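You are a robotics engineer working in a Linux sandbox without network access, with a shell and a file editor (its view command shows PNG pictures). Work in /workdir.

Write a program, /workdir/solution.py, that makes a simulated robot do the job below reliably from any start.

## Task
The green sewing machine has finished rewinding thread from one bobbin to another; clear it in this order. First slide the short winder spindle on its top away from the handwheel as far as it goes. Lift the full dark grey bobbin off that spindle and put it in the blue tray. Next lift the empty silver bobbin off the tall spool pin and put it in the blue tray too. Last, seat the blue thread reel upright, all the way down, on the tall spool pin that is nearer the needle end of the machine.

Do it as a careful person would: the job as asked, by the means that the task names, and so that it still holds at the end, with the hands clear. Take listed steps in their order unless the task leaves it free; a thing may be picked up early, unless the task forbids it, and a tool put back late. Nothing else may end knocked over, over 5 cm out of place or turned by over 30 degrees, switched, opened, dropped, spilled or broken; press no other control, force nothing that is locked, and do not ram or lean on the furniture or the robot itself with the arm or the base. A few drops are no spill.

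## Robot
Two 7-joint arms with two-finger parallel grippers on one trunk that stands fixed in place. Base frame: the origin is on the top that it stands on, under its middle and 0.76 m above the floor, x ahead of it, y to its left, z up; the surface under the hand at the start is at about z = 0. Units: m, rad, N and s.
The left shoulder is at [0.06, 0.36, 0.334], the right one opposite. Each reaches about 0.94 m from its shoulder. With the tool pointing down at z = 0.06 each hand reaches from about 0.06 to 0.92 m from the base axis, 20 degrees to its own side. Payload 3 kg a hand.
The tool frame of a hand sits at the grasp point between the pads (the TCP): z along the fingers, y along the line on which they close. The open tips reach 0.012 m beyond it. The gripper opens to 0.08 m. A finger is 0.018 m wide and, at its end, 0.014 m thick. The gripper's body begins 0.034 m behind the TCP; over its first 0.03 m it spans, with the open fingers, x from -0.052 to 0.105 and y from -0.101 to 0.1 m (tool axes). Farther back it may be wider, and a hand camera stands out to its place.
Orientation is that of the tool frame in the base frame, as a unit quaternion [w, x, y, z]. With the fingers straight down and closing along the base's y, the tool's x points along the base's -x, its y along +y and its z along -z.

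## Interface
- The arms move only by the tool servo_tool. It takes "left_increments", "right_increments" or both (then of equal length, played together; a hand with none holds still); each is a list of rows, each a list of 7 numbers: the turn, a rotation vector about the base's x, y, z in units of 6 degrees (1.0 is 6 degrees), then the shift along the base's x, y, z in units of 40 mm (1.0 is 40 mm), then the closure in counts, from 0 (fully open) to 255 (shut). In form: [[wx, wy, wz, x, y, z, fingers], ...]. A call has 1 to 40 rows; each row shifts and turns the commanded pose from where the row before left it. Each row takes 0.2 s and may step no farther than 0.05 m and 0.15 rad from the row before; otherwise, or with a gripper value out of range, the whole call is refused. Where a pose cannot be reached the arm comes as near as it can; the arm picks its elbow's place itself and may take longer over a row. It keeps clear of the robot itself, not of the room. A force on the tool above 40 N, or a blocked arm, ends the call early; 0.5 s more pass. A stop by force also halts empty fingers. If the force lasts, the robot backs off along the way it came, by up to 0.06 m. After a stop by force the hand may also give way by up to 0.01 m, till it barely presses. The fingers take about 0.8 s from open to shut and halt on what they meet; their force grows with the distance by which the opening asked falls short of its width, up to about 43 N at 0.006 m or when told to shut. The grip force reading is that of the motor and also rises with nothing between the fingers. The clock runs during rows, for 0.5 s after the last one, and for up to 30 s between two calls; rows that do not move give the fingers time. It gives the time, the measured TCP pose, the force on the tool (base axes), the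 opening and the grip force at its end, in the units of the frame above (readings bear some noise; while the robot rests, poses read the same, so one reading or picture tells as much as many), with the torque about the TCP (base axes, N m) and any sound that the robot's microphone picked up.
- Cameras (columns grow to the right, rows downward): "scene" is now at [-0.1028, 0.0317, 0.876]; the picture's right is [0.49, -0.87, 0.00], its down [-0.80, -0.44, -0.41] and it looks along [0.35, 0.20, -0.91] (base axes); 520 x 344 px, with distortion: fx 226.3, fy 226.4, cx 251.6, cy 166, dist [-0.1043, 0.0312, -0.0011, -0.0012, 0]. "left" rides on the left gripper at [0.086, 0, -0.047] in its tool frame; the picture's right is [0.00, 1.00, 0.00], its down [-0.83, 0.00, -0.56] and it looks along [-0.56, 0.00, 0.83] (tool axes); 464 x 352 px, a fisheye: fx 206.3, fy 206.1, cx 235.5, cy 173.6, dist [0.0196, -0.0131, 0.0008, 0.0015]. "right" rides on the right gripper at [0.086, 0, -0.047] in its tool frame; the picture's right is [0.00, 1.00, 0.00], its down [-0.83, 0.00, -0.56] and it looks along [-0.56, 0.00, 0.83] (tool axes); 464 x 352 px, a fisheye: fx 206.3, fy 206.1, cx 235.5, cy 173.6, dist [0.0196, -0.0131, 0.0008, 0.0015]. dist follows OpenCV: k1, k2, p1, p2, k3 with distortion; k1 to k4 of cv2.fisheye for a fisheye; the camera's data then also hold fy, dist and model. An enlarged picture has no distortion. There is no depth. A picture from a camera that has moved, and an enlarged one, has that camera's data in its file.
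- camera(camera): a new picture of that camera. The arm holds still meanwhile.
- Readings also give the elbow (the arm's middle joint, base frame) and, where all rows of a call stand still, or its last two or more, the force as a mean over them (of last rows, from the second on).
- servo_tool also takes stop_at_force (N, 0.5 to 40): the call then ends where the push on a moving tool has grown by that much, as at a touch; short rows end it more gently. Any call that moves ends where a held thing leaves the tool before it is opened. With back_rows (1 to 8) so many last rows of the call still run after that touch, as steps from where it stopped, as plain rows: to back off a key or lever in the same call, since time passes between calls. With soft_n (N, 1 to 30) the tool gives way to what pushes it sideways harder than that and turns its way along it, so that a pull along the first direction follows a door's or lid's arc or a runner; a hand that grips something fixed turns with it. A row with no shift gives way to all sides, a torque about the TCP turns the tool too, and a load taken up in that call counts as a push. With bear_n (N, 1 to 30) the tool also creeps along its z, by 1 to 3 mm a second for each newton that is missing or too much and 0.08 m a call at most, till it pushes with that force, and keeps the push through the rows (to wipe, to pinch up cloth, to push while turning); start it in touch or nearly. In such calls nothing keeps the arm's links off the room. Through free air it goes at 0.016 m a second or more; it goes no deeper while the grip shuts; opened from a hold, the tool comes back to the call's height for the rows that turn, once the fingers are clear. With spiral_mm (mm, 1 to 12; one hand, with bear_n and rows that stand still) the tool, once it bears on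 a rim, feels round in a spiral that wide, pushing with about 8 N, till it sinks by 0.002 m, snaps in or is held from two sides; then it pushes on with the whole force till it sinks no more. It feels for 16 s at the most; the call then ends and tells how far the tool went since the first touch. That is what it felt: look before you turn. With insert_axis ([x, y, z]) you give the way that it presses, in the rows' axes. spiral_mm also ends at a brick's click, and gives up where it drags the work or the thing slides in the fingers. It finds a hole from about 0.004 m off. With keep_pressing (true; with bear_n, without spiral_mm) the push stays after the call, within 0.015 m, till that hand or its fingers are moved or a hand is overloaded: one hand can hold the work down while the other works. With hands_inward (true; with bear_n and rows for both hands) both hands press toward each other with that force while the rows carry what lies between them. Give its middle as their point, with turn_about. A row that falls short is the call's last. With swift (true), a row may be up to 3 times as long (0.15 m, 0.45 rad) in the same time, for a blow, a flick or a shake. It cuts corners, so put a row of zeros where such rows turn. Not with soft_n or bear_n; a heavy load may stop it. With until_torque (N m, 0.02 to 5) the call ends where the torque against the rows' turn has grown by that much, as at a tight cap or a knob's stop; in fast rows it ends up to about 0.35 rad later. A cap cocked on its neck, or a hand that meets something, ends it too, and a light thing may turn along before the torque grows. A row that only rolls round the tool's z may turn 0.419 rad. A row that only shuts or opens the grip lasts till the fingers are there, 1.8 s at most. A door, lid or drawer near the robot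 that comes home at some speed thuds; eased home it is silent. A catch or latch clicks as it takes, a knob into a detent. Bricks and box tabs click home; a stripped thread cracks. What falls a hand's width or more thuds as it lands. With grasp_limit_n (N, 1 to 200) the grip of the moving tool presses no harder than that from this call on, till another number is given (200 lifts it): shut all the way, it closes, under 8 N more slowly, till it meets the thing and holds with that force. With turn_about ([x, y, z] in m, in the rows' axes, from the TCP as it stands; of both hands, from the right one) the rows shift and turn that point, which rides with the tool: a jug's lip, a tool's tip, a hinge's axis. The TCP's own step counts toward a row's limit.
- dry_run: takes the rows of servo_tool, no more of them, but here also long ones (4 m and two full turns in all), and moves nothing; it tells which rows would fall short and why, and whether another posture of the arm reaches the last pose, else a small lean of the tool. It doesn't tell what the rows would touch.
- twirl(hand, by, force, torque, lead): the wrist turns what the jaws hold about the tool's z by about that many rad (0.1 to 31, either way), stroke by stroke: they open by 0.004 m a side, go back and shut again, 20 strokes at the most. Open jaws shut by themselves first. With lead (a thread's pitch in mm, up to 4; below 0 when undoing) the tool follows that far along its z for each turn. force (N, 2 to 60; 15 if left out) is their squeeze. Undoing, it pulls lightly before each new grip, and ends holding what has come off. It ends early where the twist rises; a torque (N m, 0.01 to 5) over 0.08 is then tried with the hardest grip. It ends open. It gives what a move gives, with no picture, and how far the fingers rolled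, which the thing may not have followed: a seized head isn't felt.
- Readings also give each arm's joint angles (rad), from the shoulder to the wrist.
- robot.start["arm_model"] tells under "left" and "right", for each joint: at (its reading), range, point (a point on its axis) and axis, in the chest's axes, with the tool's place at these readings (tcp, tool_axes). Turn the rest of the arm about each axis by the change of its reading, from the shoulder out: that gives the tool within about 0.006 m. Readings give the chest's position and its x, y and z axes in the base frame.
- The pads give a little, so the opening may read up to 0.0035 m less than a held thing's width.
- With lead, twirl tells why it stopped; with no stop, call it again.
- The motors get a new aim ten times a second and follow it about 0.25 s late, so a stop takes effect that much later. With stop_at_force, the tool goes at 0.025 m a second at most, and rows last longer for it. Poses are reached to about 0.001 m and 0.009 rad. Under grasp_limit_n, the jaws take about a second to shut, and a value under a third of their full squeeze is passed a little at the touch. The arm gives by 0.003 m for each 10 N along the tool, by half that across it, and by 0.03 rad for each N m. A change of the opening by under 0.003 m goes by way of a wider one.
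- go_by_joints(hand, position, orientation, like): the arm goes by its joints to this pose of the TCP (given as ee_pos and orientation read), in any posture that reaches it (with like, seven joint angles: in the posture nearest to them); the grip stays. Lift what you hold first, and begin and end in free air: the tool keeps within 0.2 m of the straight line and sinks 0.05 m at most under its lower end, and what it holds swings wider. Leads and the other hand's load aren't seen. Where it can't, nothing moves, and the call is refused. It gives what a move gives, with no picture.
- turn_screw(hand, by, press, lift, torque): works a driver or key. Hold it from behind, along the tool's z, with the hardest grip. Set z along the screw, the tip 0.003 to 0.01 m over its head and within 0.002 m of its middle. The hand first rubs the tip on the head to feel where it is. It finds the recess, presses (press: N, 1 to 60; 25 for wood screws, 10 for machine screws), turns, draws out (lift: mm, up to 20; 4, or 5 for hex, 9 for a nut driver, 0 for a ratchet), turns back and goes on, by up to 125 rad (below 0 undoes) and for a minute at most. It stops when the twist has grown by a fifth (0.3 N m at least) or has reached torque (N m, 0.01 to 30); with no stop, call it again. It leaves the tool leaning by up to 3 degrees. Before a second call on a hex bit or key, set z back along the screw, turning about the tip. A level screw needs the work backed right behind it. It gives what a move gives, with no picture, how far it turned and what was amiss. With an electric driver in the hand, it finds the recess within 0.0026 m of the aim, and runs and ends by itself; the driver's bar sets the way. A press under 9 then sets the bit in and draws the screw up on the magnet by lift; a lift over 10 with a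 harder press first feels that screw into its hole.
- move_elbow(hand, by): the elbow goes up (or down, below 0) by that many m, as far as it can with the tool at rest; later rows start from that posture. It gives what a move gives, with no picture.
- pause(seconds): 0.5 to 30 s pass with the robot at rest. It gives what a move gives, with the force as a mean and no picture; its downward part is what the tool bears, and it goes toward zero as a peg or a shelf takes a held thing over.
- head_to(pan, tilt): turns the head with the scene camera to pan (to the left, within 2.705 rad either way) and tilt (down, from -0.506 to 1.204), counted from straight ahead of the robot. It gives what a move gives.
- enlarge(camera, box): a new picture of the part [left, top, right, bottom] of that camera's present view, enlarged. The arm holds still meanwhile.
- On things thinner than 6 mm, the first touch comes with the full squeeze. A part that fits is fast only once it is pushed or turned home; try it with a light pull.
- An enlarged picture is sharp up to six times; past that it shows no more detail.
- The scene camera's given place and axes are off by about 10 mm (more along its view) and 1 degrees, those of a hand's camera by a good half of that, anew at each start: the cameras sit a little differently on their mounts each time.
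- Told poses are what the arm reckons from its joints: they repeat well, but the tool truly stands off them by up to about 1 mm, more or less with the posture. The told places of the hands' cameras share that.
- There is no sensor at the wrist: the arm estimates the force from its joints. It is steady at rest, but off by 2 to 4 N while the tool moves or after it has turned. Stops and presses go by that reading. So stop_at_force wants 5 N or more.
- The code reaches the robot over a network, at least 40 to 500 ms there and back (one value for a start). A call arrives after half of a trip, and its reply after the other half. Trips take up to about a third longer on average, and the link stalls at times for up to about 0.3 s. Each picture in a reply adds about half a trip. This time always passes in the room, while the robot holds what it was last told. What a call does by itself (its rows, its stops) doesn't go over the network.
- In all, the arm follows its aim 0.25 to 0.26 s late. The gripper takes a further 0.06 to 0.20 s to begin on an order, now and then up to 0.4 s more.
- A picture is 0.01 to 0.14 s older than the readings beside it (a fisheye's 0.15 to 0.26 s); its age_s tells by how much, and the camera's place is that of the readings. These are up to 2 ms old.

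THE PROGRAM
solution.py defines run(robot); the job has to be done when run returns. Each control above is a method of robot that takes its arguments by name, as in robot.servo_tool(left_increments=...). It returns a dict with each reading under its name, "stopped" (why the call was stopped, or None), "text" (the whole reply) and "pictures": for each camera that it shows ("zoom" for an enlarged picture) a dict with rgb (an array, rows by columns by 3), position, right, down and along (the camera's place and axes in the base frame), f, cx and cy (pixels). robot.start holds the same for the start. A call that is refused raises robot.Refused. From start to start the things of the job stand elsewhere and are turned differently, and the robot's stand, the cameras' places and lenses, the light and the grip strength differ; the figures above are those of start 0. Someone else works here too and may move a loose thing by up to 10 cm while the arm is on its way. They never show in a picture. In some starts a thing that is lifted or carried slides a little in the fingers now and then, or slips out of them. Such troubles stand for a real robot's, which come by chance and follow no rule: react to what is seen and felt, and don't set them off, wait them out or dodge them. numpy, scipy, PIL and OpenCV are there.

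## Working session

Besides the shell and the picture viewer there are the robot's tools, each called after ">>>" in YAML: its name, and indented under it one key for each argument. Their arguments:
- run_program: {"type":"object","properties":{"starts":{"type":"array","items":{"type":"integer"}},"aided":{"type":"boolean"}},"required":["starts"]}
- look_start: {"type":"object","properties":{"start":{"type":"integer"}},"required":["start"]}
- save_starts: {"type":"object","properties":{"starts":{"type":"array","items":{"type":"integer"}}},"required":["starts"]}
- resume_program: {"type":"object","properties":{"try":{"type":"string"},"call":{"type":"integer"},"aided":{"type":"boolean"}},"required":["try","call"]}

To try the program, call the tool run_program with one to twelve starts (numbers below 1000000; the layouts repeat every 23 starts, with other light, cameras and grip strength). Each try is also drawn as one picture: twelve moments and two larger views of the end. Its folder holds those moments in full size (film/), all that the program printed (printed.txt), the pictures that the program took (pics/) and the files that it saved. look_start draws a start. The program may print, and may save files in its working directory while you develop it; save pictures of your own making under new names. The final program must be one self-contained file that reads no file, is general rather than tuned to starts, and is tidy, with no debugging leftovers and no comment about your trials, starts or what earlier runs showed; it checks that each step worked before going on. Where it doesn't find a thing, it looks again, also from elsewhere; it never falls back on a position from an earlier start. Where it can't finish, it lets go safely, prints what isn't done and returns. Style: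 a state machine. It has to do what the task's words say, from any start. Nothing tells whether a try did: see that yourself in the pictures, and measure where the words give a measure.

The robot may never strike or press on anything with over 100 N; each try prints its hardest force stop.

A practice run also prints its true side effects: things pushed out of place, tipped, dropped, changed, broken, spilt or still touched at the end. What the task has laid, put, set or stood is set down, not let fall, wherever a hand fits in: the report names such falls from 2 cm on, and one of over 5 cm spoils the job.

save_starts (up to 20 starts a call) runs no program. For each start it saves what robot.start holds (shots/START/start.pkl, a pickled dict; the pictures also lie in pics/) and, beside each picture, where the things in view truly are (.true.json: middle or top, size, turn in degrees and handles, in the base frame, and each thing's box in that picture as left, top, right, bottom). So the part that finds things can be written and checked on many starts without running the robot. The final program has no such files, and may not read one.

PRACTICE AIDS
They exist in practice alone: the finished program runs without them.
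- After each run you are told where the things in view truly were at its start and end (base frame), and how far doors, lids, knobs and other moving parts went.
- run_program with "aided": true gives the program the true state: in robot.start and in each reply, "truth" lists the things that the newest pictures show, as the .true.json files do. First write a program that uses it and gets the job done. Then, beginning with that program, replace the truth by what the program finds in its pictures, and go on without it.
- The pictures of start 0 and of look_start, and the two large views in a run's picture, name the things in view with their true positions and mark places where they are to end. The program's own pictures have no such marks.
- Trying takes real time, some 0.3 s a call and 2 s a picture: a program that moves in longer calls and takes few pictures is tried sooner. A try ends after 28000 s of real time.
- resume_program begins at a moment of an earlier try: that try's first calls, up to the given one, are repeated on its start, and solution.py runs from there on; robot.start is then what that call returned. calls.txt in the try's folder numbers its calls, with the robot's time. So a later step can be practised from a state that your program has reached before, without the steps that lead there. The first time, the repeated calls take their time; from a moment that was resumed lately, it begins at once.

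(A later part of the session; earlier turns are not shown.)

```bash
cd /workdir && cat src/e_job.py
```

```text
# ---------------------------------------------------------------- the job

WINDER, FULL_BOBBIN, EMPTY_BOBBIN, REEL = "winder spindle", "full bobbin", "empty bobbin", "thread reel"
STEPS = {WINDER: "slide the winder spindle to its stop", FULL_BOBBIN: "put the full bobbin in the tray",
         EMPTY_BOBBIN: "put the empty bobbin in the tray", REEL: "seat the thread reel on its spool pin"}
# Where a bobbin's foot is in the machine's frame (the winder's halfway along its slot), and the yaw to grip it with.
BOBBIN_SEATS = {FULL_BOBBIN: (WINDER_ENGAGED + (0.0, WINDER_TRAVEL / 2, WINDER_SEAT_Z), -90),
                EMPTY_BOBBIN: (NEEDLE_PIN + SEAT_Z * UP, 0)}

HOME = {"left": np.array([-1.45, 0.2, 1.15, 1.6, -0.2, 1.6, 0.0]),
        "right": np.array([0.0, -0.3, 0.0, 1.8, 0.0, 1.6, 0.0])}
TABLE_MIDDLE, TABLE_RADIUS = np.array([0.17, 0.07, 0.0]), 0.42
VANTAGES = [(0.24, 0.12, 0.42), (0.46, 0.0, 0.42), (0.56, 0.35, 0.44), (0.22, 0.45, 0.45)]
ALL_YAWS = np.arange(-180, 180, 10)
OVERHEAD_LEAN = 34
BOBBIN_LEAN = 40
STRAY_LEANS = (0, 20, 40, 52)
BOBBIN_GRIP_Z = 0.017
BOBBIN_OPENING = 0.04
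BOBBIN_LIFT = 0.08
BOBBIN_AREA_MM2 = 320
DEEP_GRIP_Z = 0.034
HIGH_GRIP_Z = 0.044
REEL_OPENING = 0.046
REEL_LIFT = 0.07
SEATING_LEANS = (15, 25, 35, 45)
FETCHING_LEANS = (-15, 0, 15, 30, 45, 60, 70)
RAISING_LEAN = -20
LYING_LEANS = (-15, 0, 15, 30, 42, 50)
LYING_GRIP_Z = REEL_LYING_Z + 0.004
STRAY_TRIES = 5
STATES_PER_STEP = 48
STATES_TO_GIVE_UP = 3


def tray_spots(tray, contents, load):
    """Ways to set a bobbin down in the tray (see choices), and a bonus for each. The fingers keep clear of the walls
    and of the contents, and places near an end are preferred, to leave room for more."""
    rim = [(BOBBIN_RADIUS * np.cos(angle), BOBBIN_RADIUS * np.sin(angle)) for angle in np.arange(0, 6.28, 0.5)]
    fingers = [(x, side * y) for side in (-1, 1) for x in (-0.014, -0.004, 0.007) for y in (0.012, 0.02, 0.028)]
    footprint = np.array(rim + fingers + [(0.013, side * y) for side in (-1, 1) for y in (0.02, 0.031)])
    spots = np.array([(x, y) for x in np.arange(-0.02, 0.021, 0.002) for y in np.arange(-0.04, 0.041, 0.002)])
    taken = cKDTree(np.vstack([contents, (1.0, 1.0)]))
    options = []
    for yaw in ALL_YAWS:
        points = spots[:, None] + footprint @ Frame(0, 0, yaw).axes[:2, :2].T
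        from_walls = (TRAY_FLOOR_HALF - np.abs(points)).min(axis=-1)
        clearance = np.minimum(from_walls, taken.query(points)[0] - 0.002).min(axis=1)
        clearance = np.where(taken.query(spots)[0] > BOBBIN_RADIUS, clearance, -0.02)
        bonus = 3 * np.minimum(clearance, 0.004) + 0.06 * np.abs(spots[:, 1])
        best = bonus.argmax()
        place = tray.outward((*spots[best], TRAY_FLOOR_Z + load.depth))
        options.append((*place, tray.yaw + yaw, load.lean, bonus[best]))
    options = np.array(options)
    options = options[options[:, 5] > options[:, 5].max() - 0.012]
    return options[:, :5], options[:, 5]


def reel_grip(reel, z, yaw, lean):
    """Where the TCP goes to grip the reel at this height and in this attitude, and the load that the hand then has.
    A lying reel is gripped end to end or near one end. At the raising lean a quarter turn then stands it up;
    at any other it can only be laid down elsewhere."""
    def standing(lean, depth):
        return Load(REEL, REEL_RADIUS, lean, depth, slack=REEL_HEIGHT - depth + 0.014,
                    seatable=min(SEATING_LEANS) <= lean <= max(SEATING_LEANS))

    middle, ahead = at_height(reel.middle, z), Frame(0, 0, yaw).axes[:, 0]
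    if reel.upright:
        return middle, standing(lean, z)
    if abs(ahead @ reel.axis) < 0.7:
        return middle, Load(REEL, REEL_HEIGHT / 2, lean, z)
    near_end = middle + (HIGH_GRIP_Z - REEL_HEIGHT / 2) * np.sign(lean * ahead @ reel.axis) * reel.axis
    return near_end, standing(lean + 90, HIGH_GRIP_Z) if lean == RAISING_LEAN else Load(REEL, REEL_RADIUS, lean, z)


def confirm_reel(camera, place):
    """The reel, if a close look shows it at about this place."""
    return find_reel(camera.zoom(place + 0.01 * UP, 0.055), place, 0.02)


class Job:
    """The state machine. A state is a method that returns the next state, or raises Setback."""

    def __init__(self, robot):
        self.link = Link(robot)
        self.left, self.right = Arm(self.link, "left"), Arm(self.link, "right")
        self.scene = Camera(self.link, "scene")
        self.machine = self.tray = self.tray_seen_by = self.tray_stock = self.reel = None
        self.last_lifted = self.stray = None
        self.to_do, self.skipped, self.states_spent, self.stray_tries = list(STEPS), [], 0, 0

    def run(self):
        state = self.survey
        while state and self.states_spent < STATES_PER_STEP + STATES_TO_GIVE_UP:
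            self.states_spent += 1
            if self.states_spent > STATES_PER_STEP:
                state = self.give_up
            try:
                state = state()
            except (Setback, ValueError, IndexError) as setback:
                print(f"{state.__name__}: {setback}")
                state = self.regroup
        for step in self.skipped + self.to_do:
            print(f"not done: {STEPS[step]}")

    @property
    def carrier(self):
        return next((arm for arm in (self.left, self.right) if arm.load), None)

    def other(self, arm):
        return self.right if arm is self.left else self.left

    def next_step(self):
        arm = self.carrier
        if arm and arm.load.name != REEL:
            return self.stow_bobbin
        if arm:
            return self.seat_reel if self.to_do == [REEL] and arm is self.left and arm.load.seatable else self.move_reel
        if not self.to_do:
            return self.withdraw
        if self.stray is not None:
            return self.retrieve_bobbin
        return {WINDER: self.slide_winder, REEL: self.take_reel}.get(self.to_do[0], self.take_bobbin)

    def step_done(self):
        print(f"done: {STEPS[self.to_do.pop(0)]}")
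        self.states_spent = self.stray_tries = 0
        return self.next_step

    def skip_step(self, reason):
        print(reason)
        self.skipped.append(self.to_do.pop(0))
        self.states_spent = self.stray_tries = 0
        self.stray = None
        return self.next_step

    # ------------------------------------------------------------ getting about

    def planner(self, arm, riding=np.empty((0, 4)), mind_reel=True):
        """A planner for what is known now. `riding` are balls that stand for the fingers and their load."""
        other = self.other(arm)
        centres, radii = other.chain.balls(other.joints[None], np.vstack([HAND_BALLS, finger_balls(0.08)]))
        return Planner(arm.chain, riding, other.chain, (centres[0], radii), self.machine, self.tray,
                       self.reel if mind_reel else None)

    def go_to_posture(self, arm, goal):
        """Rises into roomy space, and goes by the joints to the goal or above it. Tells whether a way was found."""
        planner = self.planner(arm, arm.riding)
        (rise, start), (_, above) = planner.way_up(arm.joints), planner.way_up(goal)
        if min(np.abs(arm.joints - posture).max() for posture in (goal, above)) < 0.08:
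            return True
        path = planner.path(start, above)
        if path and rise:
            arm.glide(arm.position + rise * UP, arm.axes)
        for _ in range(25):
            if path and not planner.free(arm.joints, path[0], planner.margin(arm.joints, above) - 0.005):
                path = planner.path(arm.joints, above)
            if not path:
                break
            if arm.travel(path[0]):
                path.pop(0)
                if not path:
                    return True
        return False

    def go_home(self, *arms):
        for arm in arms:
            if not self.go_to_posture(arm, HOME[arm.side]):
                raise Setback(f"no clear way home for the {arm.side} arm")

    def approach(self, arm, reaches, tries=4):
        """Brings the hand above the place of the first of the reaches that proves workable; gives it, or None."""
        tried = []
        for reach in reaches:
            if len(tried) == tries:
                break
            if any(np.abs(reach.entry - other).max() < 0.5 for other in tried):
                continue
            tried.append(reach.entry)
            if self.go_to_posture(arm, reach.entry) and arm.can_shift(reach.place - arm.position):
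                arm.glide(reach.place + reach.rise * UP, reach.axes)
                return reach
        return None

    def must_approach(self, arm, reaches):
        reach = self.approach(arm, reaches)
        if not reach:
            raise Setback(f"no clear way to the place for the {arm.side} arm")
        return reach

    def approach_with_either(self, reaches_of):
        """Approaches with the arm whose reaches have more room, or else with the other. Gives the arm and its reach,
        or None."""
        self.go_home(self.right, self.left)
        plans = [(arm, reaches_of(arm)) for arm in (self.left, self.right)]
        for arm, reaches in sorted(plans, key=lambda plan: -plan[1][0].room if plan[1] else 0.0):
            self.go_home(self.other(arm))
            if reach := self.approach(arm, reaches, 3):
                self.calibrate(arm)
                return arm, reach
        return None

    def over_machine(self, place, yaw, lean, rise):
        """Brings the left hand `rise` above a place given in the machine's frame."""
        options = choices(self.machine.outward(place), [self.machine.yaw + yaw], [lean])
        return self.must_approach(self.left, self.planner(self.left).reaches(self.left.joints, options, rise))

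    def hover(self, arm, options):
        """Brings the hand to one of the options, to look from there."""
        return self.approach(arm, self.planner(arm, arm.riding).reaches(arm.joints, options, 0.0))

    def get_clear(self):
        """Lets go of whatever isn't being carried, and raises the hands that are low."""
        for arm in (self.left, self.right):
            for _ in range(2):
                if arm.closure == 255 and not arm.load:
                    arm.open(min(arm.opening + 0.01, 0.08))
                rise = min(0.08, 0.42 - arm.position[2])
                if rise < 0.01 or not arm.can_shift(rise * UP) or not arm.shift(rise * UP, 0.005, stop_at_force=15):
                    break
                arm.load = None

    def regroup(self):
        self.get_clear()
        return self.survey

    def withdraw(self):
        self.go_home(self.right, self.left)

    def give_up(self):
        self.get_clear()
        if self.carrier:
            self.put_on_table(self.carrier, self.free_spots(self.carrier.load.depth))
        self.withdraw()

    # ------------------------------------------------------------ looking

    def calibrate(self, arm):
        """Finds how the hand's camera really sits, from a picture of the fingers."""
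        camera = arm.camera
        for opening in (0.03, 0.04, 0.02):
            if not camera.calibrated:
                arm.open(opening)
                picture = camera.close_up(arm.position, opening / 2 + 0.03)
                error = mount_error(picture, arm.position, arm.axes, arm.opening)
                if error is not None:
                    camera.error, camera.calibrated = error, True
        if not camera.calibrated:
            raise Setback(f"the {arm.side} camera can't make out the fingers")

    def table_views(self):
        """Views of the table, the head's first and then the left hand's from several places. A view is a camera,
        its picture, and the middle and radius of the ground to be searched in it."""
        yield self.scene, self.scene.zoom(TABLE_MIDDLE, TABLE_RADIUS - 0.1), TABLE_MIDDLE, TABLE_RADIUS
        yield self.scene, self.scene.wide(), TABLE_MIDDLE, TABLE_RADIUS
        for place in VANTAGES:
            if self.hover(self.left, choices(place, np.arange(-120, 31, 30), [OVERHEAD_LEAN])):
                yield self.left.camera, self.left.camera.wide(), at_height(place, 0.0), TABLE_RADIUS - 0.1

    def spot_reel(self, camera, picture, middle, radius):
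        """Looks closely at each place of a view that may be the reel. Reels among the other things don't count."""
        for place in reel_candidates(picture, middle, radius):
            if all(box_distance(self.machine.inward(place), *box) > 0 for box in CLUTTER_BOXES):
                if reel := confirm_reel(camera, place):
                    return reel
        return None

    def spot_machine(self):
        self.link.call("head_to", pan=0.3, tilt=1.2)
        for camera in (self.scene, self.left.camera, self.right.camera):
            middle = find_machine(camera.wide())
            if middle is not None:
                return middle
        raise Setback("the machine is not to be seen")

    def look_for_machine(self):
        """Finds the machine exactly, with the left hand's camera above its top."""
        arm, known = self.left, self.machine
        middle, yaw = (known.outward(DECK_MIDDLE), known.yaw) if known else (self.spot_machine(), 0.0)
        for height in (0.46, 0.44, 0.5):
            place = Frame(*middle[:2], yaw).outward((0.045, 0.0, height))
            if not self.hover(arm, choices(place, [yaw], [OVERHEAD_LEAN])):
                continue
            self.calibrate(arm)
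            machine = find_deck(arm.camera.wide(), middle)
            if machine:
                self.machine, middle, yaw = machine, machine.outward(DECK_MIDDLE), machine.yaw
                if abs(machine.inward(arm.camera.place()[0])[0] - DECK_MIDDLE[0]) < 0.02:
                    return
        raise Setback("the machine's top is not made out")

    def survey(self):
        """Finds the machine, the tray and the reel, or sees that they are still in their places."""
        self.go_home(self.right, self.left)
        self.look_for_machine()
        if self.to_do == [REEL] and not self.carrier and self.reel_height() is not None:
            return self.press_reel_home
        self.go_home(self.left)
        for view in self.table_views():
            tray = find_tray(*view[1:])
            if tray:
                self.tray, self.tray_seen_by = tray, view[0]
                if not (self.carrier and self.carrier.load.name == REEL):
                    self.reel = self.spot_reel(*view) or self.reel
                if self.tray_stock is None:
                    self.look_into_tray(self.left)
                return self.next_step
        raise Setback("the tray is not to be seen")

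    # ------------------------------------------------------------ the bobbins

    def grip_bobbin(self, arm, reach, foot, radius):
        """From above the reach's place, looks for the bobbin and grips it. Gives its foot, or None without a grip."""
        def look_from(offset, radius):
            arm.glide(foot + BOBBIN_GRIP_Z * UP + offset, reach.axes, 0.005, stop_at_force=12)
            return find_bobbin(arm.camera.zoom(foot + BOBBIN_HEIGHT * UP, radius + 0.022), foot, radius)
< truncated lines 319-386 >
        picture = self.left.camera.wide()
        yield self.left.camera, picture, self.machine.outward(NEEDLE_PIN + (PIN_TOP_Z - 0.003) * UP), 0.008
        yield self.left.camera, picture, self.machine.outward(DECK_MIDDLE), 0.2
        self.go_home(self.left)
        yield from self.table_views()

    def search_bobbin(self):
        """Looks for a bobbin that is no longer on its seat."""
        if self.tray_has_gained(self.left):
            return self.step_done()
        for view in self.bobbin_views():
            self.stray = self.spot_bobbin(*view)
            if self.stray is not None:
                return self.retrieve_bobbin
        return self.skip_step(f"the {self.to_do[0]} is not to be seen")

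    def approach_stray(self):
        """Gives an arm above the stray bobbin, and its reach. Each new try favours another line for the jaws."""
        def reaches_of(arm):
            planner = self.planner(arm, finger_balls(BOBBIN_OPENING, 0.02))
            return planner.reaches(arm.joints, options, BOBBIN_LIFT, bonus, least_room=least_room)

        options = choices(self.stray + BOBBIN_GRIP_Z * UP, ALL_YAWS, STRAY_LEANS)
        favoured = np.cos(2 * np.radians(options[:, 3] - 45 * self.stray_tries)) * (self.stray_tries > 1)
        bonus = 0.01 * (favoured + (options[:, 4] == BOBBIN_LEAN))
        for least_room in (LEAST_ROOM, SNUG_ROOM):
            if found := self.approach_with_either(reaches_of):
                return found
        raise Setback(f"no clear way to the {self.to_do[0]}")

    def retrieve_bobbin(self):
        """Picks a stray bobbin up. If the reel is too near it, that is moved first."""
        name = self.to_do[0]
        self.stray_tries += 1
        if self.stray_tries > STRAY_TRIES:
            return self.skip_step(f"the {name} can't be picked up")
        if self.reel and length(self.reel.middle - self.stray) < 0.06:
            return self.take_reel
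        for _ in range(3):
            was, (arm, reach) = self.stray, self.approach_stray()
            arm.open(BOBBIN_OPENING)
            self.stray = self.spot_bobbin(arm.camera, arm.camera.zoom(was, 0.06), was, 0.04)
            if self.stray is None:
                raise Setback(f"the {name} is no longer where it was")
            if length(self.stray - was) < 0.006:
                break
        if self.grip_bobbin(arm, reach, self.stray, 0.005) is None:
            raise Setback(f"the {name} is not gripped where it was seen")
        self.stray = None
        arm.lift(Load(name, BOBBIN_RADIUS, reach.lean, BOBBIN_GRIP_Z), BOBBIN_LIFT)
        return self.stow_bobbin

    def look_into_tray(self, arm):
        """Finds the tray anew from above, with the hand beside the line of sight, and notes what lies in it.
        Where the head's camera saw the tray last, the difference corrects that camera."""
        for _ in range(3):
            was = self.tray
            options = [(*Frame(was.x, was.y, yaw).outward((0.055, 0.0, 0.15)), yaw, BOBBIN_LEAN)
                       for yaw in was.yaw + np.array([-110, -90, -70, 70, 90, 110])]
            if not self.hover(arm, np.array(options)):
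                raise Setback("no clear way to above the tray")
            picture = arm.camera.wide()
            tray = find_tray(picture, (was.x, was.y), 0.25)
            if not tray:
                break
            shift = np.array([tray.x - was.x, tray.y - was.y, 0.0])
            if self.tray_seen_by is self.scene:
                self.scene.error[3:] += self.scene.place()[1] @ shift
                self.reel = self.reel and Reel(self.reel.middle + shift, self.reel.axis)
            self.tray, self.tray_seen_by = tray, arm.camera
            if np.linalg.norm(shift) < 0.02:
                self.tray_stock = tray_contents(arm.camera.zoom(tray.outward(0.01 * UP), 0.075), tray)
                return picture
        raise Setback("the tray is not where it was")

    def tray_has_gained(self, arm):
        """Whether there is a bobbin more in the tray than at the last look."""
        before = self.tray_stock
        self.look_into_tray(arm)
        return len(self.tray_stock) > len(before) + BOBBIN_AREA_MM2 / 3

    def stow_bobbin(self):
        arm = self.carrier
        for _ in range(4):
            picture = self.look_into_tray(arm)
            if reel := find_reel(picture, self.tray.outward(np.zeros(3)), 0.16):
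                self.reel = confirm_reel(arm.camera, reel.middle) or self.reel
            options, bonus = tray_spots(self.tray, self.tray_stock, arm.load)
            if reach := self.planner(arm).direct_reach(arm.joints, options, 0.04, bonus):
                arm.glide(reach.place + reach.rise * UP, reach.axes)
            else:
                reach = self.must_approach(arm, self.planner(arm).reaches(arm.joints, options, 0.04, bonus))
            tray = find_tray(arm.camera.wide(), reach.place, 0.1, self.tray)
            if tray and np.linalg.norm(tray.inward(reach.place) - self.tray.inward(reach.place)) < 0.004:
                break
        else:
            raise Setback("the tray does not stay in its place")
        arm.set_down(reach, 0.026)
        if not self.tray_has_gained(arm):
            raise Setback(f"the {self.to_do[0]} is not seen in the tray")
        self.go_home(self.right)
        return self.step_done()

    # ------------------------------------------------------------ the reel

    def reel_reaches(self, arm, heights, yaws, leans, least_room):
        """Ways to grip the reel. Of the heights the first is preferred, and of the yaws those square to it."""
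        reel = self.reel
        options = np.array([(*reel_grip(reel, z, yaw, lean)[0], yaw, lean)
                            for z in heights for yaw in yaws for lean in leans])
        fingers = finger_balls(reel_grip(reel, *options[0, 2:])[1].opening, 0.005 if reel.upright else 0.018)
        askew = np.abs(np.sin(2 * np.radians(options[:, 3] - reel.yaw)))
        bonus, play = (0.008 * (options[:, 2] == heights[0]), 4) if reel.upright else (-0.008 * askew, 0)
        planner = self.planner(arm, fingers, mind_reel=False)
        return planner.reaches(arm.joints, options, REEL_LIFT, bonus, play, least_room)

    def approach_reel(self):
        """Prefers the grip that leads soonest to seating the reel, unless it is cramped. Gives an arm and its reach."""
        if self.reel.upright:
            if reaches := self.reel_reaches(self.left, (DEEP_GRIP_Z, HIGH_GRIP_Z), ALL_YAWS, SEATING_LEANS, 0.01):
                self.go_home(self.right)
                if reach := self.approach(self.left, reaches, 2):
                    return self.left, reach
            grips = [((DEEP_GRIP_Z, HIGH_GRIP_Z), ALL_YAWS, FETCHING_LEANS)]
        else:
            across = self.reel.yaw + np.add.outer([0, 180], [-20, -10, 0, 10, 20]).ravel()
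            end_to_end = self.reel.yaw + np.add.outer([-90, 90], [-10, 0, 10]).ravel()
            grips = [([LYING_GRIP_Z], *grip)
                     for grip in ((across, [RAISING_LEAN]), (across, LYING_LEANS), (end_to_end, LYING_LEANS))]
        for least_room in (LEAST_ROOM, SNUG_ROOM):
            for grip in grips:
                if found := self.approach_with_either(lambda arm: self.reel_reaches(arm, *grip, least_room)):
                    return found
        raise Setback("no clear way to the reel")

    def look_at_reel(self, arm, radius):
        """The reel as the hand sees it, if it is within `radius` of where it was."""
        was = self.reel
        picture = arm.camera.zoom(was.middle + 0.01 * UP, radius + 0.04)
        return find_reel(picture, was.middle, radius, expect_lying=not was.upright)

    def look_round_for_reel(self, arm):
        """Looks round where the reel was. As a finger may hide it, the second look is from higher up with them shut."""
        middle, opening = self.reel.middle, arm.opening
        reel = self.spot_reel(arm.camera, arm.camera.wide(), middle, 0.15)
        if not reel:
            arm.open(0.004)
            arm.glide(arm.position + self.planner(arm, arm.riding).way_up(arm.joints)[0] * UP, arm.axes)
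            reel = self.spot_reel(arm.camera, arm.camera.wide(), middle, 0.15)
            arm.open(opening)
        return reel

    def take_reel(self):
        self.go_home(self.right, self.left)
        self.reel = next((reel for view in self.table_views() if (reel := self.spot_reel(*view))), None)
        if not self.reel:
            raise Setback("the reel is not to be seen")
        for _ in range(4):
            arm, reach = self.approach_reel()
            was, grip = self.reel, (reach.place[2], reach.yaw, reach.lean)
            arm.open(reel_grip(was, *grip)[1].opening)
            self.reel = self.look_at_reel(arm, 0.028) or self.look_round_for_reel(arm)
            if not self.reel:
                raise Setback("the reel is no longer where it was")
            if length(self.reel.middle - was.middle) < 0.008 and abs(self.reel.axis @ was.axis) > 0.99:
                return self.grip_reel(arm, grip, reach.axes)
        raise Setback("the reel does not stay in its place")

    def grip_reel(self, arm, grip, axes):
        """From above the reel, takes a closer look, grips it and lifts it."""
        above = (REEL_HEIGHT + 0.023 - grip[0] if self.reel.upright else 0.04) * UP
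        arm.glide(reel_grip(self.reel, *grip)[0] + above, axes)
        reel = self.look_at_reel(arm, 0.01)
        if not reel or reel.upright != self.reel.upright:
            raise Setback("the reel is no longer where it was")
        self.reel = reel
        place, load = reel_grip(reel, *grip)
        arm.glide(place + above, axes)
        if arm.move(place, axes, 0.005, stop_at_force=8) and arm.position[2] > place[2] + 0.004:
            raise Setback("the fingers met something above the reel")
        if not arm.grip(load.radius):
            raise Setback("the fingers have not closed on the reel")
        self.reel = None
        arm.lift(load, REEL_LIFT)
        return self.next_step

    def free_spots(self, z):
        """Places at this height in front of the robot, with room on the table under them."""
        spots = np.array([(x, y, z) for x in np.arange(0.12, 0.35, 0.02) for y in np.arange(-0.02, 0.25, 0.02)])
        free = box_distance(self.tray.inward(spots)[:, :2], -TRAY_HALF, TRAY_HALF) > 0.055
        for box in MACHINE_BOXES:
            free &= box_distance(self.machine.inward(spots), *box) > 0.04
        for place in (self.reel and self.reel.middle, self.stray):
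            if place is not None:
                free &= length((spots - place)[:, :2]) > 0.08
        return spots[free]

    def put_on_table(self, arm, spots):
        planner = self.planner(arm, finger_balls(arm.load.opening, 0.018))
        reach = self.must_approach(arm, planner.reaches(arm.joints, choices(spots, ALL_YAWS, [arm.load.lean]), 0.07))
        arm.set_down(reach, arm.load.opening)
        return reach.place

    def move_reel(self):
        """Puts the reel down where the left hand has room for a grip that is fit for seating it."""
        arm = self.carrier
        left = Planner(self.left.chain, finger_balls(REEL_OPENING), self.right.chain, (np.ones((1, 3)), np.zeros(1)),
                       self.machine, self.tray, None)
        options = choices(self.free_spots(DEEP_GRIP_Z), np.arange(-130, 1, 10), SEATING_LEANS)
        good = left.reaches(HOME["left"], options, REEL_LIFT)
        if not good:
            raise Setback("no place is free for the reel")
        enough = min(good[0].room, ROOMY) - 0.003
        spots = [at_height(reach.place, arm.load.depth) for reach in good if reach.room > enough]
        self.reel = Reel(at_height(self.put_on_table(arm, np.unique(spots, axis=0)), REEL_HEIGHT / 2), UP)
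        return self.next_step

    def seat_reel(self):
        """Sees the reel's foot and the pin in one pose, brings the one over the other and feels the reel down."""
        arm, load, back = self.left, self.left.load, self.machine.axes[:, 0]
        reach = self.over_machine(NEEDLE_PIN + (SEAT_Z + load.depth) * UP, 0, load.lean, 0.11)
        pin = self.machine.outward(NEEDLE_PIN)
        arm.glide(arm.position + 0.035 * back, reach.axes)
        for offset in (0.035, 0.05):
            arm.glide(at_height(pin, PIN_TOP_Z + load.depth + 0.02) + offset * back, reach.axes)
            felt = find_felt(arm.camera.close_up(at_height(pin, SEAT_Z), 0.03), pin)
            reel = find_held_reel(arm.camera.close_up(arm.position - 0.012 * UP, 0.042),
                                  arm.position + (REEL_HEIGHT - load.depth) * UP)
            if reel and felt is not None:
                break
        else:
            load.seatable = bool(reel)
            raise Setback("the reel and the pin are not both made out")
        foot = (reel.foot - arm.position) @ arm.axes
        axes = Rotation.from_rotvec(np.cross(reel.axis, UP)).as_matrix() @ arm.axes

        def foot_z():
            return (arm.position + arm.axes @ foot)[2]

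        if foot_z() < PIN_TOP_Z + 0.012:
            arm.glide(arm.position + (PIN_TOP_Z + 0.012 - foot_z()) * UP, arm.axes)
        for height in (0.012, 0.005, 0.004):
            arm.glide(at_height(felt, PIN_TOP_Z + height) - axes @ foot, axes)
        if arm.shift(-0.014 * UP, 0.001, stop_at_force=6):
            arm.servo([np.zeros(6)] * 3, bear_n=6, spiral_mm=4, insert_axis=[0, 0, -1])
        if foot_z() > PIN_TOP_Z - 0.005:
            load.seatable = False
            raise Setback("the pin has not found the reel's hole")
        for _ in range(3):
            if foot_z() > SEAT_Z + 0.002:
                arm.shift((SEAT_Z - 0.006 - foot_z()) * UP, 0.003, stop_at_force=8)
        arm.open(REEL_OPENING)
        arm.shift(0.08 * UP, 0.01)
        return self.press_reel_home

    def reel_height(self):
        pin = self.machine.outward(NEEDLE_PIN)
        return reel_height_on_pin(self.left.camera.zoom(at_height(pin, SEAT_Z + REEL_HEIGHT), 0.04), pin)

    def press_reel_home(self):
        """Sees whether the reel is all the way down on the pin, and pushes it down if it is not."""
        arm = self.left
        arm.open(REEL_OPENING)
        for tolerance in (0.003, 0.005, 0.005):
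            reach = self.over_machine(NEEDLE_PIN + (SEAT_Z + HIGH_GRIP_Z) * UP, 0, OVERHEAD_LEAN, 0.09)
            height = self.reel_height()
            if height is None:
                raise Setback("the reel is not seen on the pin")
            if height < tolerance:
                return self.step_done()
            if arm.move(reach.place + height * UP, reach.axes, 0.005, stop_at_force=10) or not arm.grip(REEL_RADIUS):
                break
            arm.shift(-(height + 0.005) * UP, 0.002, stop_at_force=12)
            arm.open(REEL_OPENING)
            arm.shift(0.08 * UP, 0.01)
        raise Setback("the reel is not all the way down")


def run(robot):
    Job(robot).run()
```

```bash
cd /workdir && sed -n 310,392p src/e_job.py
```

```text
        raise Setback("the tray is not to be seen")

    # ------------------------------------------------------------ the bobbins

    def grip_bobbin(self, arm, reach, foot, radius):
        """From above the reach's place, looks for the bobbin and grips it. Gives its foot, or None without a grip."""
        def look_from(offset, radius):
            arm.glide(foot + BOBBIN_GRIP_Z * UP + offset, reach.axes, 0.005, stop_at_force=12)
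            return find_bobbin(arm.camera.zoom(foot + BOBBIN_HEIGHT * UP, radius + 0.022), foot, radius)

        arm.open(BOBBIN_OPENING)
        looks = (look_from((aside, aside, reach.rise), radius) for aside in (0.0, 0.025, -0.025))
        foot = next((seen for seen in looks if seen is not None), None)
        if foot is None:
            return None
        arm.glide(foot + (BOBBIN_GRIP_Z + reach.rise) * UP, reach.axes)
        closer = look_from(0.02 * UP, 0.006)
        foot = foot if closer is None else closer
        arm.glide(foot + (BOBBIN_GRIP_Z + 0.02) * UP, reach.axes)
        arm.move(foot + BOBBIN_GRIP_Z * UP, reach.axes, 0.005, stop_at_force=10)
        if arm.position[2] < foot[2] + BOBBIN_GRIP_Z + 0.005 and arm.grip(BOBBIN_RADIUS, LIGHT_GRIP_N):
            return foot
        self.get_clear()
        return None

    def grip_seated_bobbin(self, name):
        seat, yaw = BOBBIN_SEATS[name]
        reach = self.over_machine(seat + BOBBIN_GRIP_Z * UP, yaw, BOBBIN_LEAN, BOBBIN_LIFT)
        return self.grip_bobbin(self.left, reach, self.machine.outward(seat), 0.012)

    def slide_winder(self):
        """Slides the spindle by the bobbin on it till it stops, and sees that it is at the end of its slot."""
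        arm, away = self.left, self.machine.axes[:, 1]
        foot = self.grip_seated_bobbin(FULL_BOBBIN)
        if foot is None:
            raise Setback("no bobbin is gripped on the winder")
        for force in (7, 10, 14):
            start = arm.position
            stopped = arm.shift((WINDER_TRAVEL + 0.008) * away, 0.0015, stop_at_force=force)
            foot = foot + at_height(arm.position - start, 0.0)
            picture = arm.camera.close_up((self.machine.outward(WHEEL_PIN + SEAT_Z * UP) + foot) / 2, 0.045)
            bobbin, felt = find_bobbin(picture, foot, 0.005), find_felt(picture, self.machine.outward(WHEEL_PIN))
            if bobbin is None or felt is None:
                bobbin, felt = foot, self.machine.outward(WHEEL_PIN)
            if stopped and (bobbin - felt) @ away + (WHEEL_PIN - WINDER_ENGAGED)[1] > WINDER_TRAVEL - 0.002:
                self.step_done()
                return self.lift_bobbin
        raise Setback("the winder spindle is short of its stop")

    def take_bobbin(self):
        name = self.to_do[0]
        if self.grip_seated_bobbin(name) is not None:
            return self.lift_bobbin
        if name == self.last_lifted:
            return self.search_bobbin
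        raise Setback(f"the {name} is not gripped on its seat")

    def lift_bobbin(self):
        self.last_lifted = self.to_do[0]
        self.left.lift(Load(self.to_do[0], BOBBIN_RADIUS, BOBBIN_LEAN, BOBBIN_GRIP_Z), BOBBIN_LIFT)
        return self.stow_bobbin

    def spot_bobbin(self, camera, picture, middle, radius):
        """Looks closely at each place of a view that may be a bobbin, but for the tray and later steps' seats."""
        later = [BOBBIN_SEATS[name][0] for name in self.to_do[1:] if name in BOBBIN_SEATS]
        for place in bobbin_candidates(picture, middle, radius):
            if (box_distance(self.tray.inward(place), *TRAY_BOX) > 0
                    and all(np.linalg.norm(self.machine.inward(place) - seat) > BOBBIN_RADIUS for seat in later)):
                close = camera.zoom(place + BOBBIN_HEIGHT * UP, 0.03)
                foot = find_bobbin(close, place, 0.006, least_seen=0.62)
                if foot is not None and shows_windows(close, foot):
                    return foot
        return None

    def bobbin_views(self):
        """Views of where a dropped bobbin may lie: on the pin's tip, on the deck, on the table."""
        self.look_for_machine()
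        picture = self.left.camera.wide()
        yield self.left.camera, picture, self.machine.outward(NEEDLE_PIN + (PIN_TOP_Z - 0.003) * UP), 0.008
        yield self.left.camera, picture, self.machine.outward(DECK_MIDDLE), 0.2
        self.go_home(self.left)
        yield from self.table_views()
```

```bash
cd /workdir && cat src/a_head.py src/c_robot.py
```

```text
"""Clears the sewing machine after rewinding.

The winder spindle is slid to its stop, the full and the empty bobbin go into the tray, and the thread reel is
seated on the spool pin at the needle end. The job is a state machine (class Job); each state checks its result.
Lengths are in metres; a hand's attitude is given as a yaw and a lean in degrees (see attitude).
"""
from dataclasses import dataclass
from functools import cached_property

import cv2
import numpy as np
from scipy.optimize import least_squares
from scipy.spatial import cKDTree
from scipy.spatial.distance import cdist
from scipy.spatial.transform import Rotation

UP = np.array([0.0, 0.0, 1.0])

# The machine, in its own frame: the origin on the table under the spool pin at the needle end, x toward its back,
# y from the handwheel toward the needle.
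DECK_Z = 0.278
SEAT_Z = 0.279
SEAT_RADIUS = 0.011
PIN_TOP_Z = 0.343
NEEDLE_PIN = np.array([0.0, 0.0, 0.0])
WHEEL_PIN = np.array([0.006, -0.124, 0.0])
WINDER_ENGAGED = np.array([-0.028, -0.173, 0.0])
WINDER_TRAVEL = 0.011
WINDER_SEAT_Z = 0.281
MACHINE_BOXES = [
    ((-0.096, -0.218, 0.000), (0.050, -0.045, 0.066)),  # base
    ((-0.078, -0.045, 0.000), (0.032, 0.110, 0.024)),  # foot plate
    ((-0.063, -0.070, 0.000), (0.030, 0.160, 0.068)),  # free arm
    ((-0.074, -0.206, 0.000), (0.028, -0.058, 0.282)),  # pillar
    ((-0.074, -0.060, 0.185), (0.028, 0.187, 0.282)),  # upper arm
    ((-0.074, -0.008, 0.140), (0.028, 0.187, 0.200)),  # head
    ((-0.055, 0.050, 0.060), (0.060, 0.140, 0.160)),  # needle and presser foot
    ((-0.100, -0.196, 0.090), (-0.070, -0.095, 0.170)),  # lower controls
    ((-0.086, -0.140, 0.190), (-0.070, 0.120, 0.270)),  # upper controls
    ((-0.058, -0.228, 0.180), (0.018, -0.200, 0.258)),  # handwheel
    ((-0.045, 0.060, 0.270), (0.010, 0.120, 0.302)),  # thread guides
    ((0.000, -0.250, 0.000), (0.042, -0.210, 0.050)),  # plug
]

BOBBIN_RADIUS = 0.0102
BOBBIN_HEIGHT = 0.012
REEL_RADIUS = 0.0146
REEL_HEIGHT = 0.056
REEL_FLANGE = 0.0027
REEL_THREAD_RADIUS = 0.0134
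REEL_HOLE_RADIUS = 0.0034
REEL_LYING_Z = 0.0135
TRAY_HALF = np.array([0.0426, 0.06])
TRAY_FLOOR_HALF = np.array([0.036, 0.053])
TRAY_FLOOR_Z = 0.003
TRAY_RIM_Z = 0.022
TRAY_BOX = np.r_[-TRAY_HALF, 0.0], np.r_[TRAY_HALF, TRAY_RIM_Z]

FIRM_GRIP_N = 35
LIGHT_GRIP_N = 12


class Setback(Exception):
    """A step did not work out; the text says what was seen or felt."""


class Refusal(Setback):
    """The robot refused a call and did not move."""


def unit(v):
    return v / np.linalg.norm(v, axis=-1, keepdims=True)


def at_height(point, z):
    return np.array([point[0], point[1], z])


def attitude(yaw, lean):
    """Tool axes with the jaws closing level. At yaw 0 they close along y and the hand leans toward +x,
    its camera uppermost."""
    angles = np.stack(np.broadcast_arrays(yaw, lean), axis=-1)
    return Rotation.from_euler("ZY", angles, degrees=True).as_matrix() @ np.diag([-1.0, 1.0, -1.0])


@dataclass
class Frame:
    """Where a thing stands on the table: an origin and a turn about z in degrees."""
    x: float
    y: float
    yaw: float

    @property
    def axes(self):
        c, s = np.cos(np.radians(self.yaw)), np.sin(np.radians(self.yaw))
        return np.array([[c, -s, 0.0], [s, c, 0.0], [0.0, 0.0, 1.0]])

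    def outward(self, points):
        return np.asarray(points) @ self.axes.T + (self.x, self.y, 0.0)

    def inward(self, points):
        return (np.asarray(points) - (self.x, self.y, 0.0)) @ self.axes


@dataclass
class Reel:
    middle: np.ndarray
    axis: np.ndarray

    @property
    def upright(self):
        return self.axis[2] > 0.7

    @property
    def yaw(self):
        return np.degrees(np.arctan2(self.axis[1], self.axis[0]))

    @property
    def foot(self):
        return self.middle - REEL_HEIGHT / 2 * self.axis


# ---------------------------------------------------------------- cameras and arms

class Picture:
    """A picture with the place of its camera; rows of `axes` are its right, its down and its line of sight.
    `hand` is the hand that stands in the way, if any: its position, axes and opening, and whether it holds a thing."""

    def __init__(self, data, position, axes, cast=np.zeros(3), hand=None):
        self.data, self.position, self.axes, self.cast, self.hand = data, position, axes, cast, hand
        self.size = np.array(np.shape(data["rgb"])[1::-1])

    @cached_property
    def tones(self):
        """For each pixel, in logarithms: its brightness, its green over red, and its blue over green."""
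        smooth = cv2.GaussianBlur(np.asarray(self.data["rgb"], np.float32), (0, 0), 0.8)
        red, green, blue = np.moveaxis(np.log(smooth + 10), -1, 0)
        return (np.dstack([(red + green + blue) / 3, green - red, blue - green]) - self.cast).astype(np.float32)

    def colour_cast(self):
        """The tint of the bright, nearly grey parts of the picture, which are mostly the robot itself."""
        tones = self.tones.reshape(-1, 3)
        pale = (tones[:, 0] > np.percentile(tones[:, 0], 60)) & (np.abs(tones[:, 1:]).max(axis=1) < 0.3)
        return np.median(tones[pale], axis=0) * (0, 1, 1) if pale.any() else np.zeros(3)

    def shows(self, points):
        pixels = self.pixels(points)
        shown = ((pixels > 1) & (pixels < self.size - 2)).all(axis=-1)
        if self.hand:
            position, axes, opening, loaded = self.hand
            eye, rays = (self.position - position) @ axes, (points - self.position) @ axes
            for face in (-0.01, 0.01):
                _, y, z = np.moveaxis(eye + rays * (face - eye[0]) / np.minimum(rays[..., :1], -1e-6), -1, 0)
                out = np.abs(y) - opening / 2
                finger = (z < 0.012 + 0.008 * loaded) & (out < 0.016 - 0.6 * np.minimum(z + 0.003, 0.0))
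                shown &= ~(finger & (loaded | (out > -0.001))) & (z > -0.034)
        return shown

    def pixels(self, points):
        x, y, z = np.moveaxis((np.asarray(points) - self.position) @ self.axes.T, -1, 0)
        data, off_axis = self.data, np.maximum(np.hypot(x, y), 1e-9)
        if data.get("model") == "fisheye":
            angle = np.arctan2(off_axis, z)
            scale = angle * np.polyval([*data["dist"][::-1], 1.0], angle ** 2) / off_axis
            x, y = x * scale, y * scale
        else:
            z = np.maximum(z, 0.4 * off_axis)
            x, y = x / z, y / z
            if "dist" in data:
                k1, k2, p1, p2, k3 = data["dist"]
                square = x * x + y * y
                scale = np.polyval([k3, k2, k1, 1.0], square)
                x, y = (x * scale + 2 * p1 * x * y + p2 * (square + 2 * x * x),
                        y * scale + 2 * p2 * x * y + p1 * (square + 2 * y * y))
        return np.stack([data["f"] * x + data["cx"], data.get("fy", data["f"]) * y + data["cy"]], axis=-1)


class Link:
    """The robot, with its newest readings."""

    def __init__(self, robot):
        self.robot, self.readings = robot, dict(robot.start)

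    def call(self, name, **arguments):
        try:
            reply = getattr(self.robot, name)(**arguments)
        except self.robot.Refused as refusal:
            raise Refusal(f"{name} was refused: {refusal}") from None
        self.readings.update(reply)
        return reply


class Camera:
    """One camera. `error` is how it sits off its told place: a turn and a shift in its own axes."""

    def __init__(self, link, name):
        self.link, self.name, self.error = link, name, np.zeros(6)
        self.lens = link.readings["pictures"][name]
        self.cast = Picture(self.lens, *self.told(self.lens)).colour_cast()

    @staticmethod
    def told(data):
        return np.array(data["position"]), np.array([data["right"], data["down"], data["along"]])

    def place(self):
        return self.told(self.lens)

    def corrected(self, position, axes):
        return position + self.error[3:] @ axes, Rotation.from_rotvec(self.error[:3]).as_matrix() @ axes

    def picture(self, data):
        return Picture(data, *self.corrected(*self.told(data)), self.cast)

    def wide(self):
        self.lens = self.link.call("camera", camera=self.name)["pictures"][self.name]
        return self.picture(self.lens)

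    def zoom(self, point, span):
        """An enlarged picture that shows what lies within `span` of the point."""
        view = Picture(self.lens, *self.corrected(*self.place()))
        size = view.size
        half = np.clip(view.data["f"] * span / np.linalg.norm(point - view.position), size[0] / 12, size[1] / 2 - 1)
        half = half * size / size[1] if self.name == "scene" else np.array([half, half])
        middle = np.clip(view.pixels(point), half, size - half)
        box = [int(edge) for edge in np.r_[middle - half, middle + half]]
        return self.picture(self.link.call("enlarge", camera=self.name, box=box)["pictures"]["zoom"])


class HandCamera(Camera):
    def __init__(self, arm):
        super().__init__(arm.link, arm.side)
        position, axes = self.told(self.lens)
        self.arm, self.calibrated = arm, False
        self.mount, self.mount_axes = (position - arm.position) @ arm.axes, axes @ arm.axes

    def place(self):
        return self.arm.position + self.arm.axes @ self.mount, self.mount_axes @ self.arm.axes.T

    def picture(self, data):
        picture, arm = super().picture(data), self.arm
        picture.hand = arm.position, arm.axes, arm.opening, bool(arm.load)
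        return picture

    def close_up(self, point, span):
        """An enlarged picture for things that the hand doesn't hide, such as its own fingers and what they hold."""
        picture = self.zoom(point, span)
        picture.hand = None
        return picture


@dataclass
class Load:
    """A thing in the fingers. It can be set down when the hand has this lean; its foot is then `depth` under the TCP,
    or up to `slack` lower if it has slid. `seatable` marks a grip in which the reel can be put on the pin."""
    name: str
    radius: float
    lean: float
    depth: float
    slack: float = 0.012
    seatable: bool = False

    @property
    def opening(self):
        """How wide the fingers open to take it or let it go."""
        return 2 * self.radius + 0.017

    @property
    def balls(self):
        down = -UP @ attitude(0, self.lean)
        return np.array([(*(drop * down), self.radius + 0.003)
                         for drop in np.linspace(0, self.depth + self.slack / 2 - self.radius, 3)])


class Arm:
    """An arm with its hand. `load` is what the fingers carry, if anything."""

    def __init__(self, link, side):
        self.link, self.side, self.closure, self.load = link, side, 0, None
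        self.chain = Chain(link.readings, side)
        self.camera = HandCamera(self)

    def reading(self, name):
        return np.array(self.link.readings[f"{self.side}_{name}"])

    @property
    def position(self):
        return self.reading("ee_pos")

    @property
    def axes(self):
        return Rotation.from_quat(np.roll(self.reading("orientation"), -1)).as_matrix()

    @property
    def joints(self):
        return self.reading("joint angles")

    @property
    def opening(self):
        return float(self.reading("gripper_width"))

    @property
    def riding(self):
        """Balls that cover the fingers and their load, in the tool frame."""
        return np.vstack([finger_balls(self.opening), *([self.load.balls] if self.load else [])])

    def increments(self, rows):
        return {f"{self.side}_increments": [[*map(float, np.degrees(row[:3]) / 6), *map(float, row[3:] / 0.04),
                                             self.closure] for row in rows]}

    def can_shift(self, way):
        reply = self.link.call("dry_run", **self.increments([np.r_[0, 0, 0, way / 16]] * 16))
        return "fall short" not in reply["text"]

    def servo(self, rows, **options):
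        """Plays rows of a turn and a shift. Tells whether a touch ended them early."""
        reply = self.link.call("servo_tool", **self.increments(rows), **options)
        self.check_load()
        if any("out of reach" in key for key in reply):
            raise Setback(f"the {self.side} hand fell short of its aim")
        return bool(reply["stopped"])

    def check_load(self):
        if self.load and self.opening < 0.007:
            load, self.load = self.load, None
            raise Setback(f"the {load.name} is no longer between the fingers")

    def shift(self, way, step=0.02, turn=np.zeros(3), **options):
        count = int(np.clip(np.ceil(max(np.linalg.norm(way) / step, np.linalg.norm(turn) / 0.08)), 1, 39))
        return self.servo([np.r_[turn, way] / count] * count + [np.zeros(6)], **options)

    def move(self, position, axes, step=0.02, **options):
        return self.shift(position - self.position, step, Rotation.from_matrix(axes @ self.axes.T).as_rotvec(),
                          **options)

    def glide(self, position, axes, step=0.02, **options):
        """A straight move through what should be free air."""
        if self.move(position, axes, step, **options):
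            raise Setback(f"the {self.side} hand met something on its way")

    def open(self, width):
        self.load, self.closure = None, int(round(255 * (1 - width / 0.08)))
        self.servo([np.zeros(6)])

    def grip(self, radius, force=FIRM_GRIP_N):
        """Shuts the fingers. Tells whether they hold a thing of that radius."""
        self.closure = 255
        self.servo([np.zeros(6)], grasp_limit_n=force)
        return -0.0052 < self.opening - 2 * radius < 0.0025

    def lift(self, load, height):
        self.load = load
        if self.shift(height * UP, 0.005, stop_at_force=15):
            self.load = None
            raise Setback(f"the {load.name} does not come free")

    def set_down(self, reach, opening):
        """Lowers the load till it stands at the reach's place, lets go and rises."""
        self.glide(reach.place + (self.load.slack + 0.013) * UP, reach.axes, 0.01)
        for _ in range(3):
            self.shift((reach.place[2] - 0.009 - self.position[2]) * UP, 0.002, stop_at_force=6)
            if self.position[2] < reach.place[2] + 0.004:
                break
        if self.position[2] > reach.place[2] + self.load.slack:
            raise Setback(f"the {self.load.name} met something above its place")
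        self.open(opening)
        self.shift(0.07 * UP, 0.01)

    def travel(self, goal):
        """A straight move of the joints toward the goal, as far as the tool's path is nearly straight too.
        Where that is refused, the servo covers a short piece of the way. Tells whether the goal was reached."""
        postures = np.linspace(self.joints, goal, 17)
        places, axes = self.chain.tool_pose(postures)
        ends = [end for end in range(1, 17) if rod_distance(places[:end], places[0], places[end] + 1e-6).max() < 0.04]
        # With the upper arm upright the first and third joints share an axis, and a pose doesn't fix their angles.
        end = max(ends, key=lambda end: (end == 16 or abs(postures[end, 1]) > 0.12, end))
        try:
            reply = self.link.call("go_by_joints", hand=self.side, position=places[end].tolist(),
                                   orientation=np.roll(Rotation.from_matrix(axes[end]).as_quat(), 1).tolist(),
                                   like=postures[end].tolist())
        except Refusal:
            end = max(1, min(end, int(16 * 0.35 / np.abs(goal - self.joints).max())))
            self.glide(places[end], axes[end])
        else:
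            self.check_load()
            if reply["stopped"]:
                raise Setback(f"the {self.side} arm was stopped: {reply['stopped']}")
        return end == 16
```

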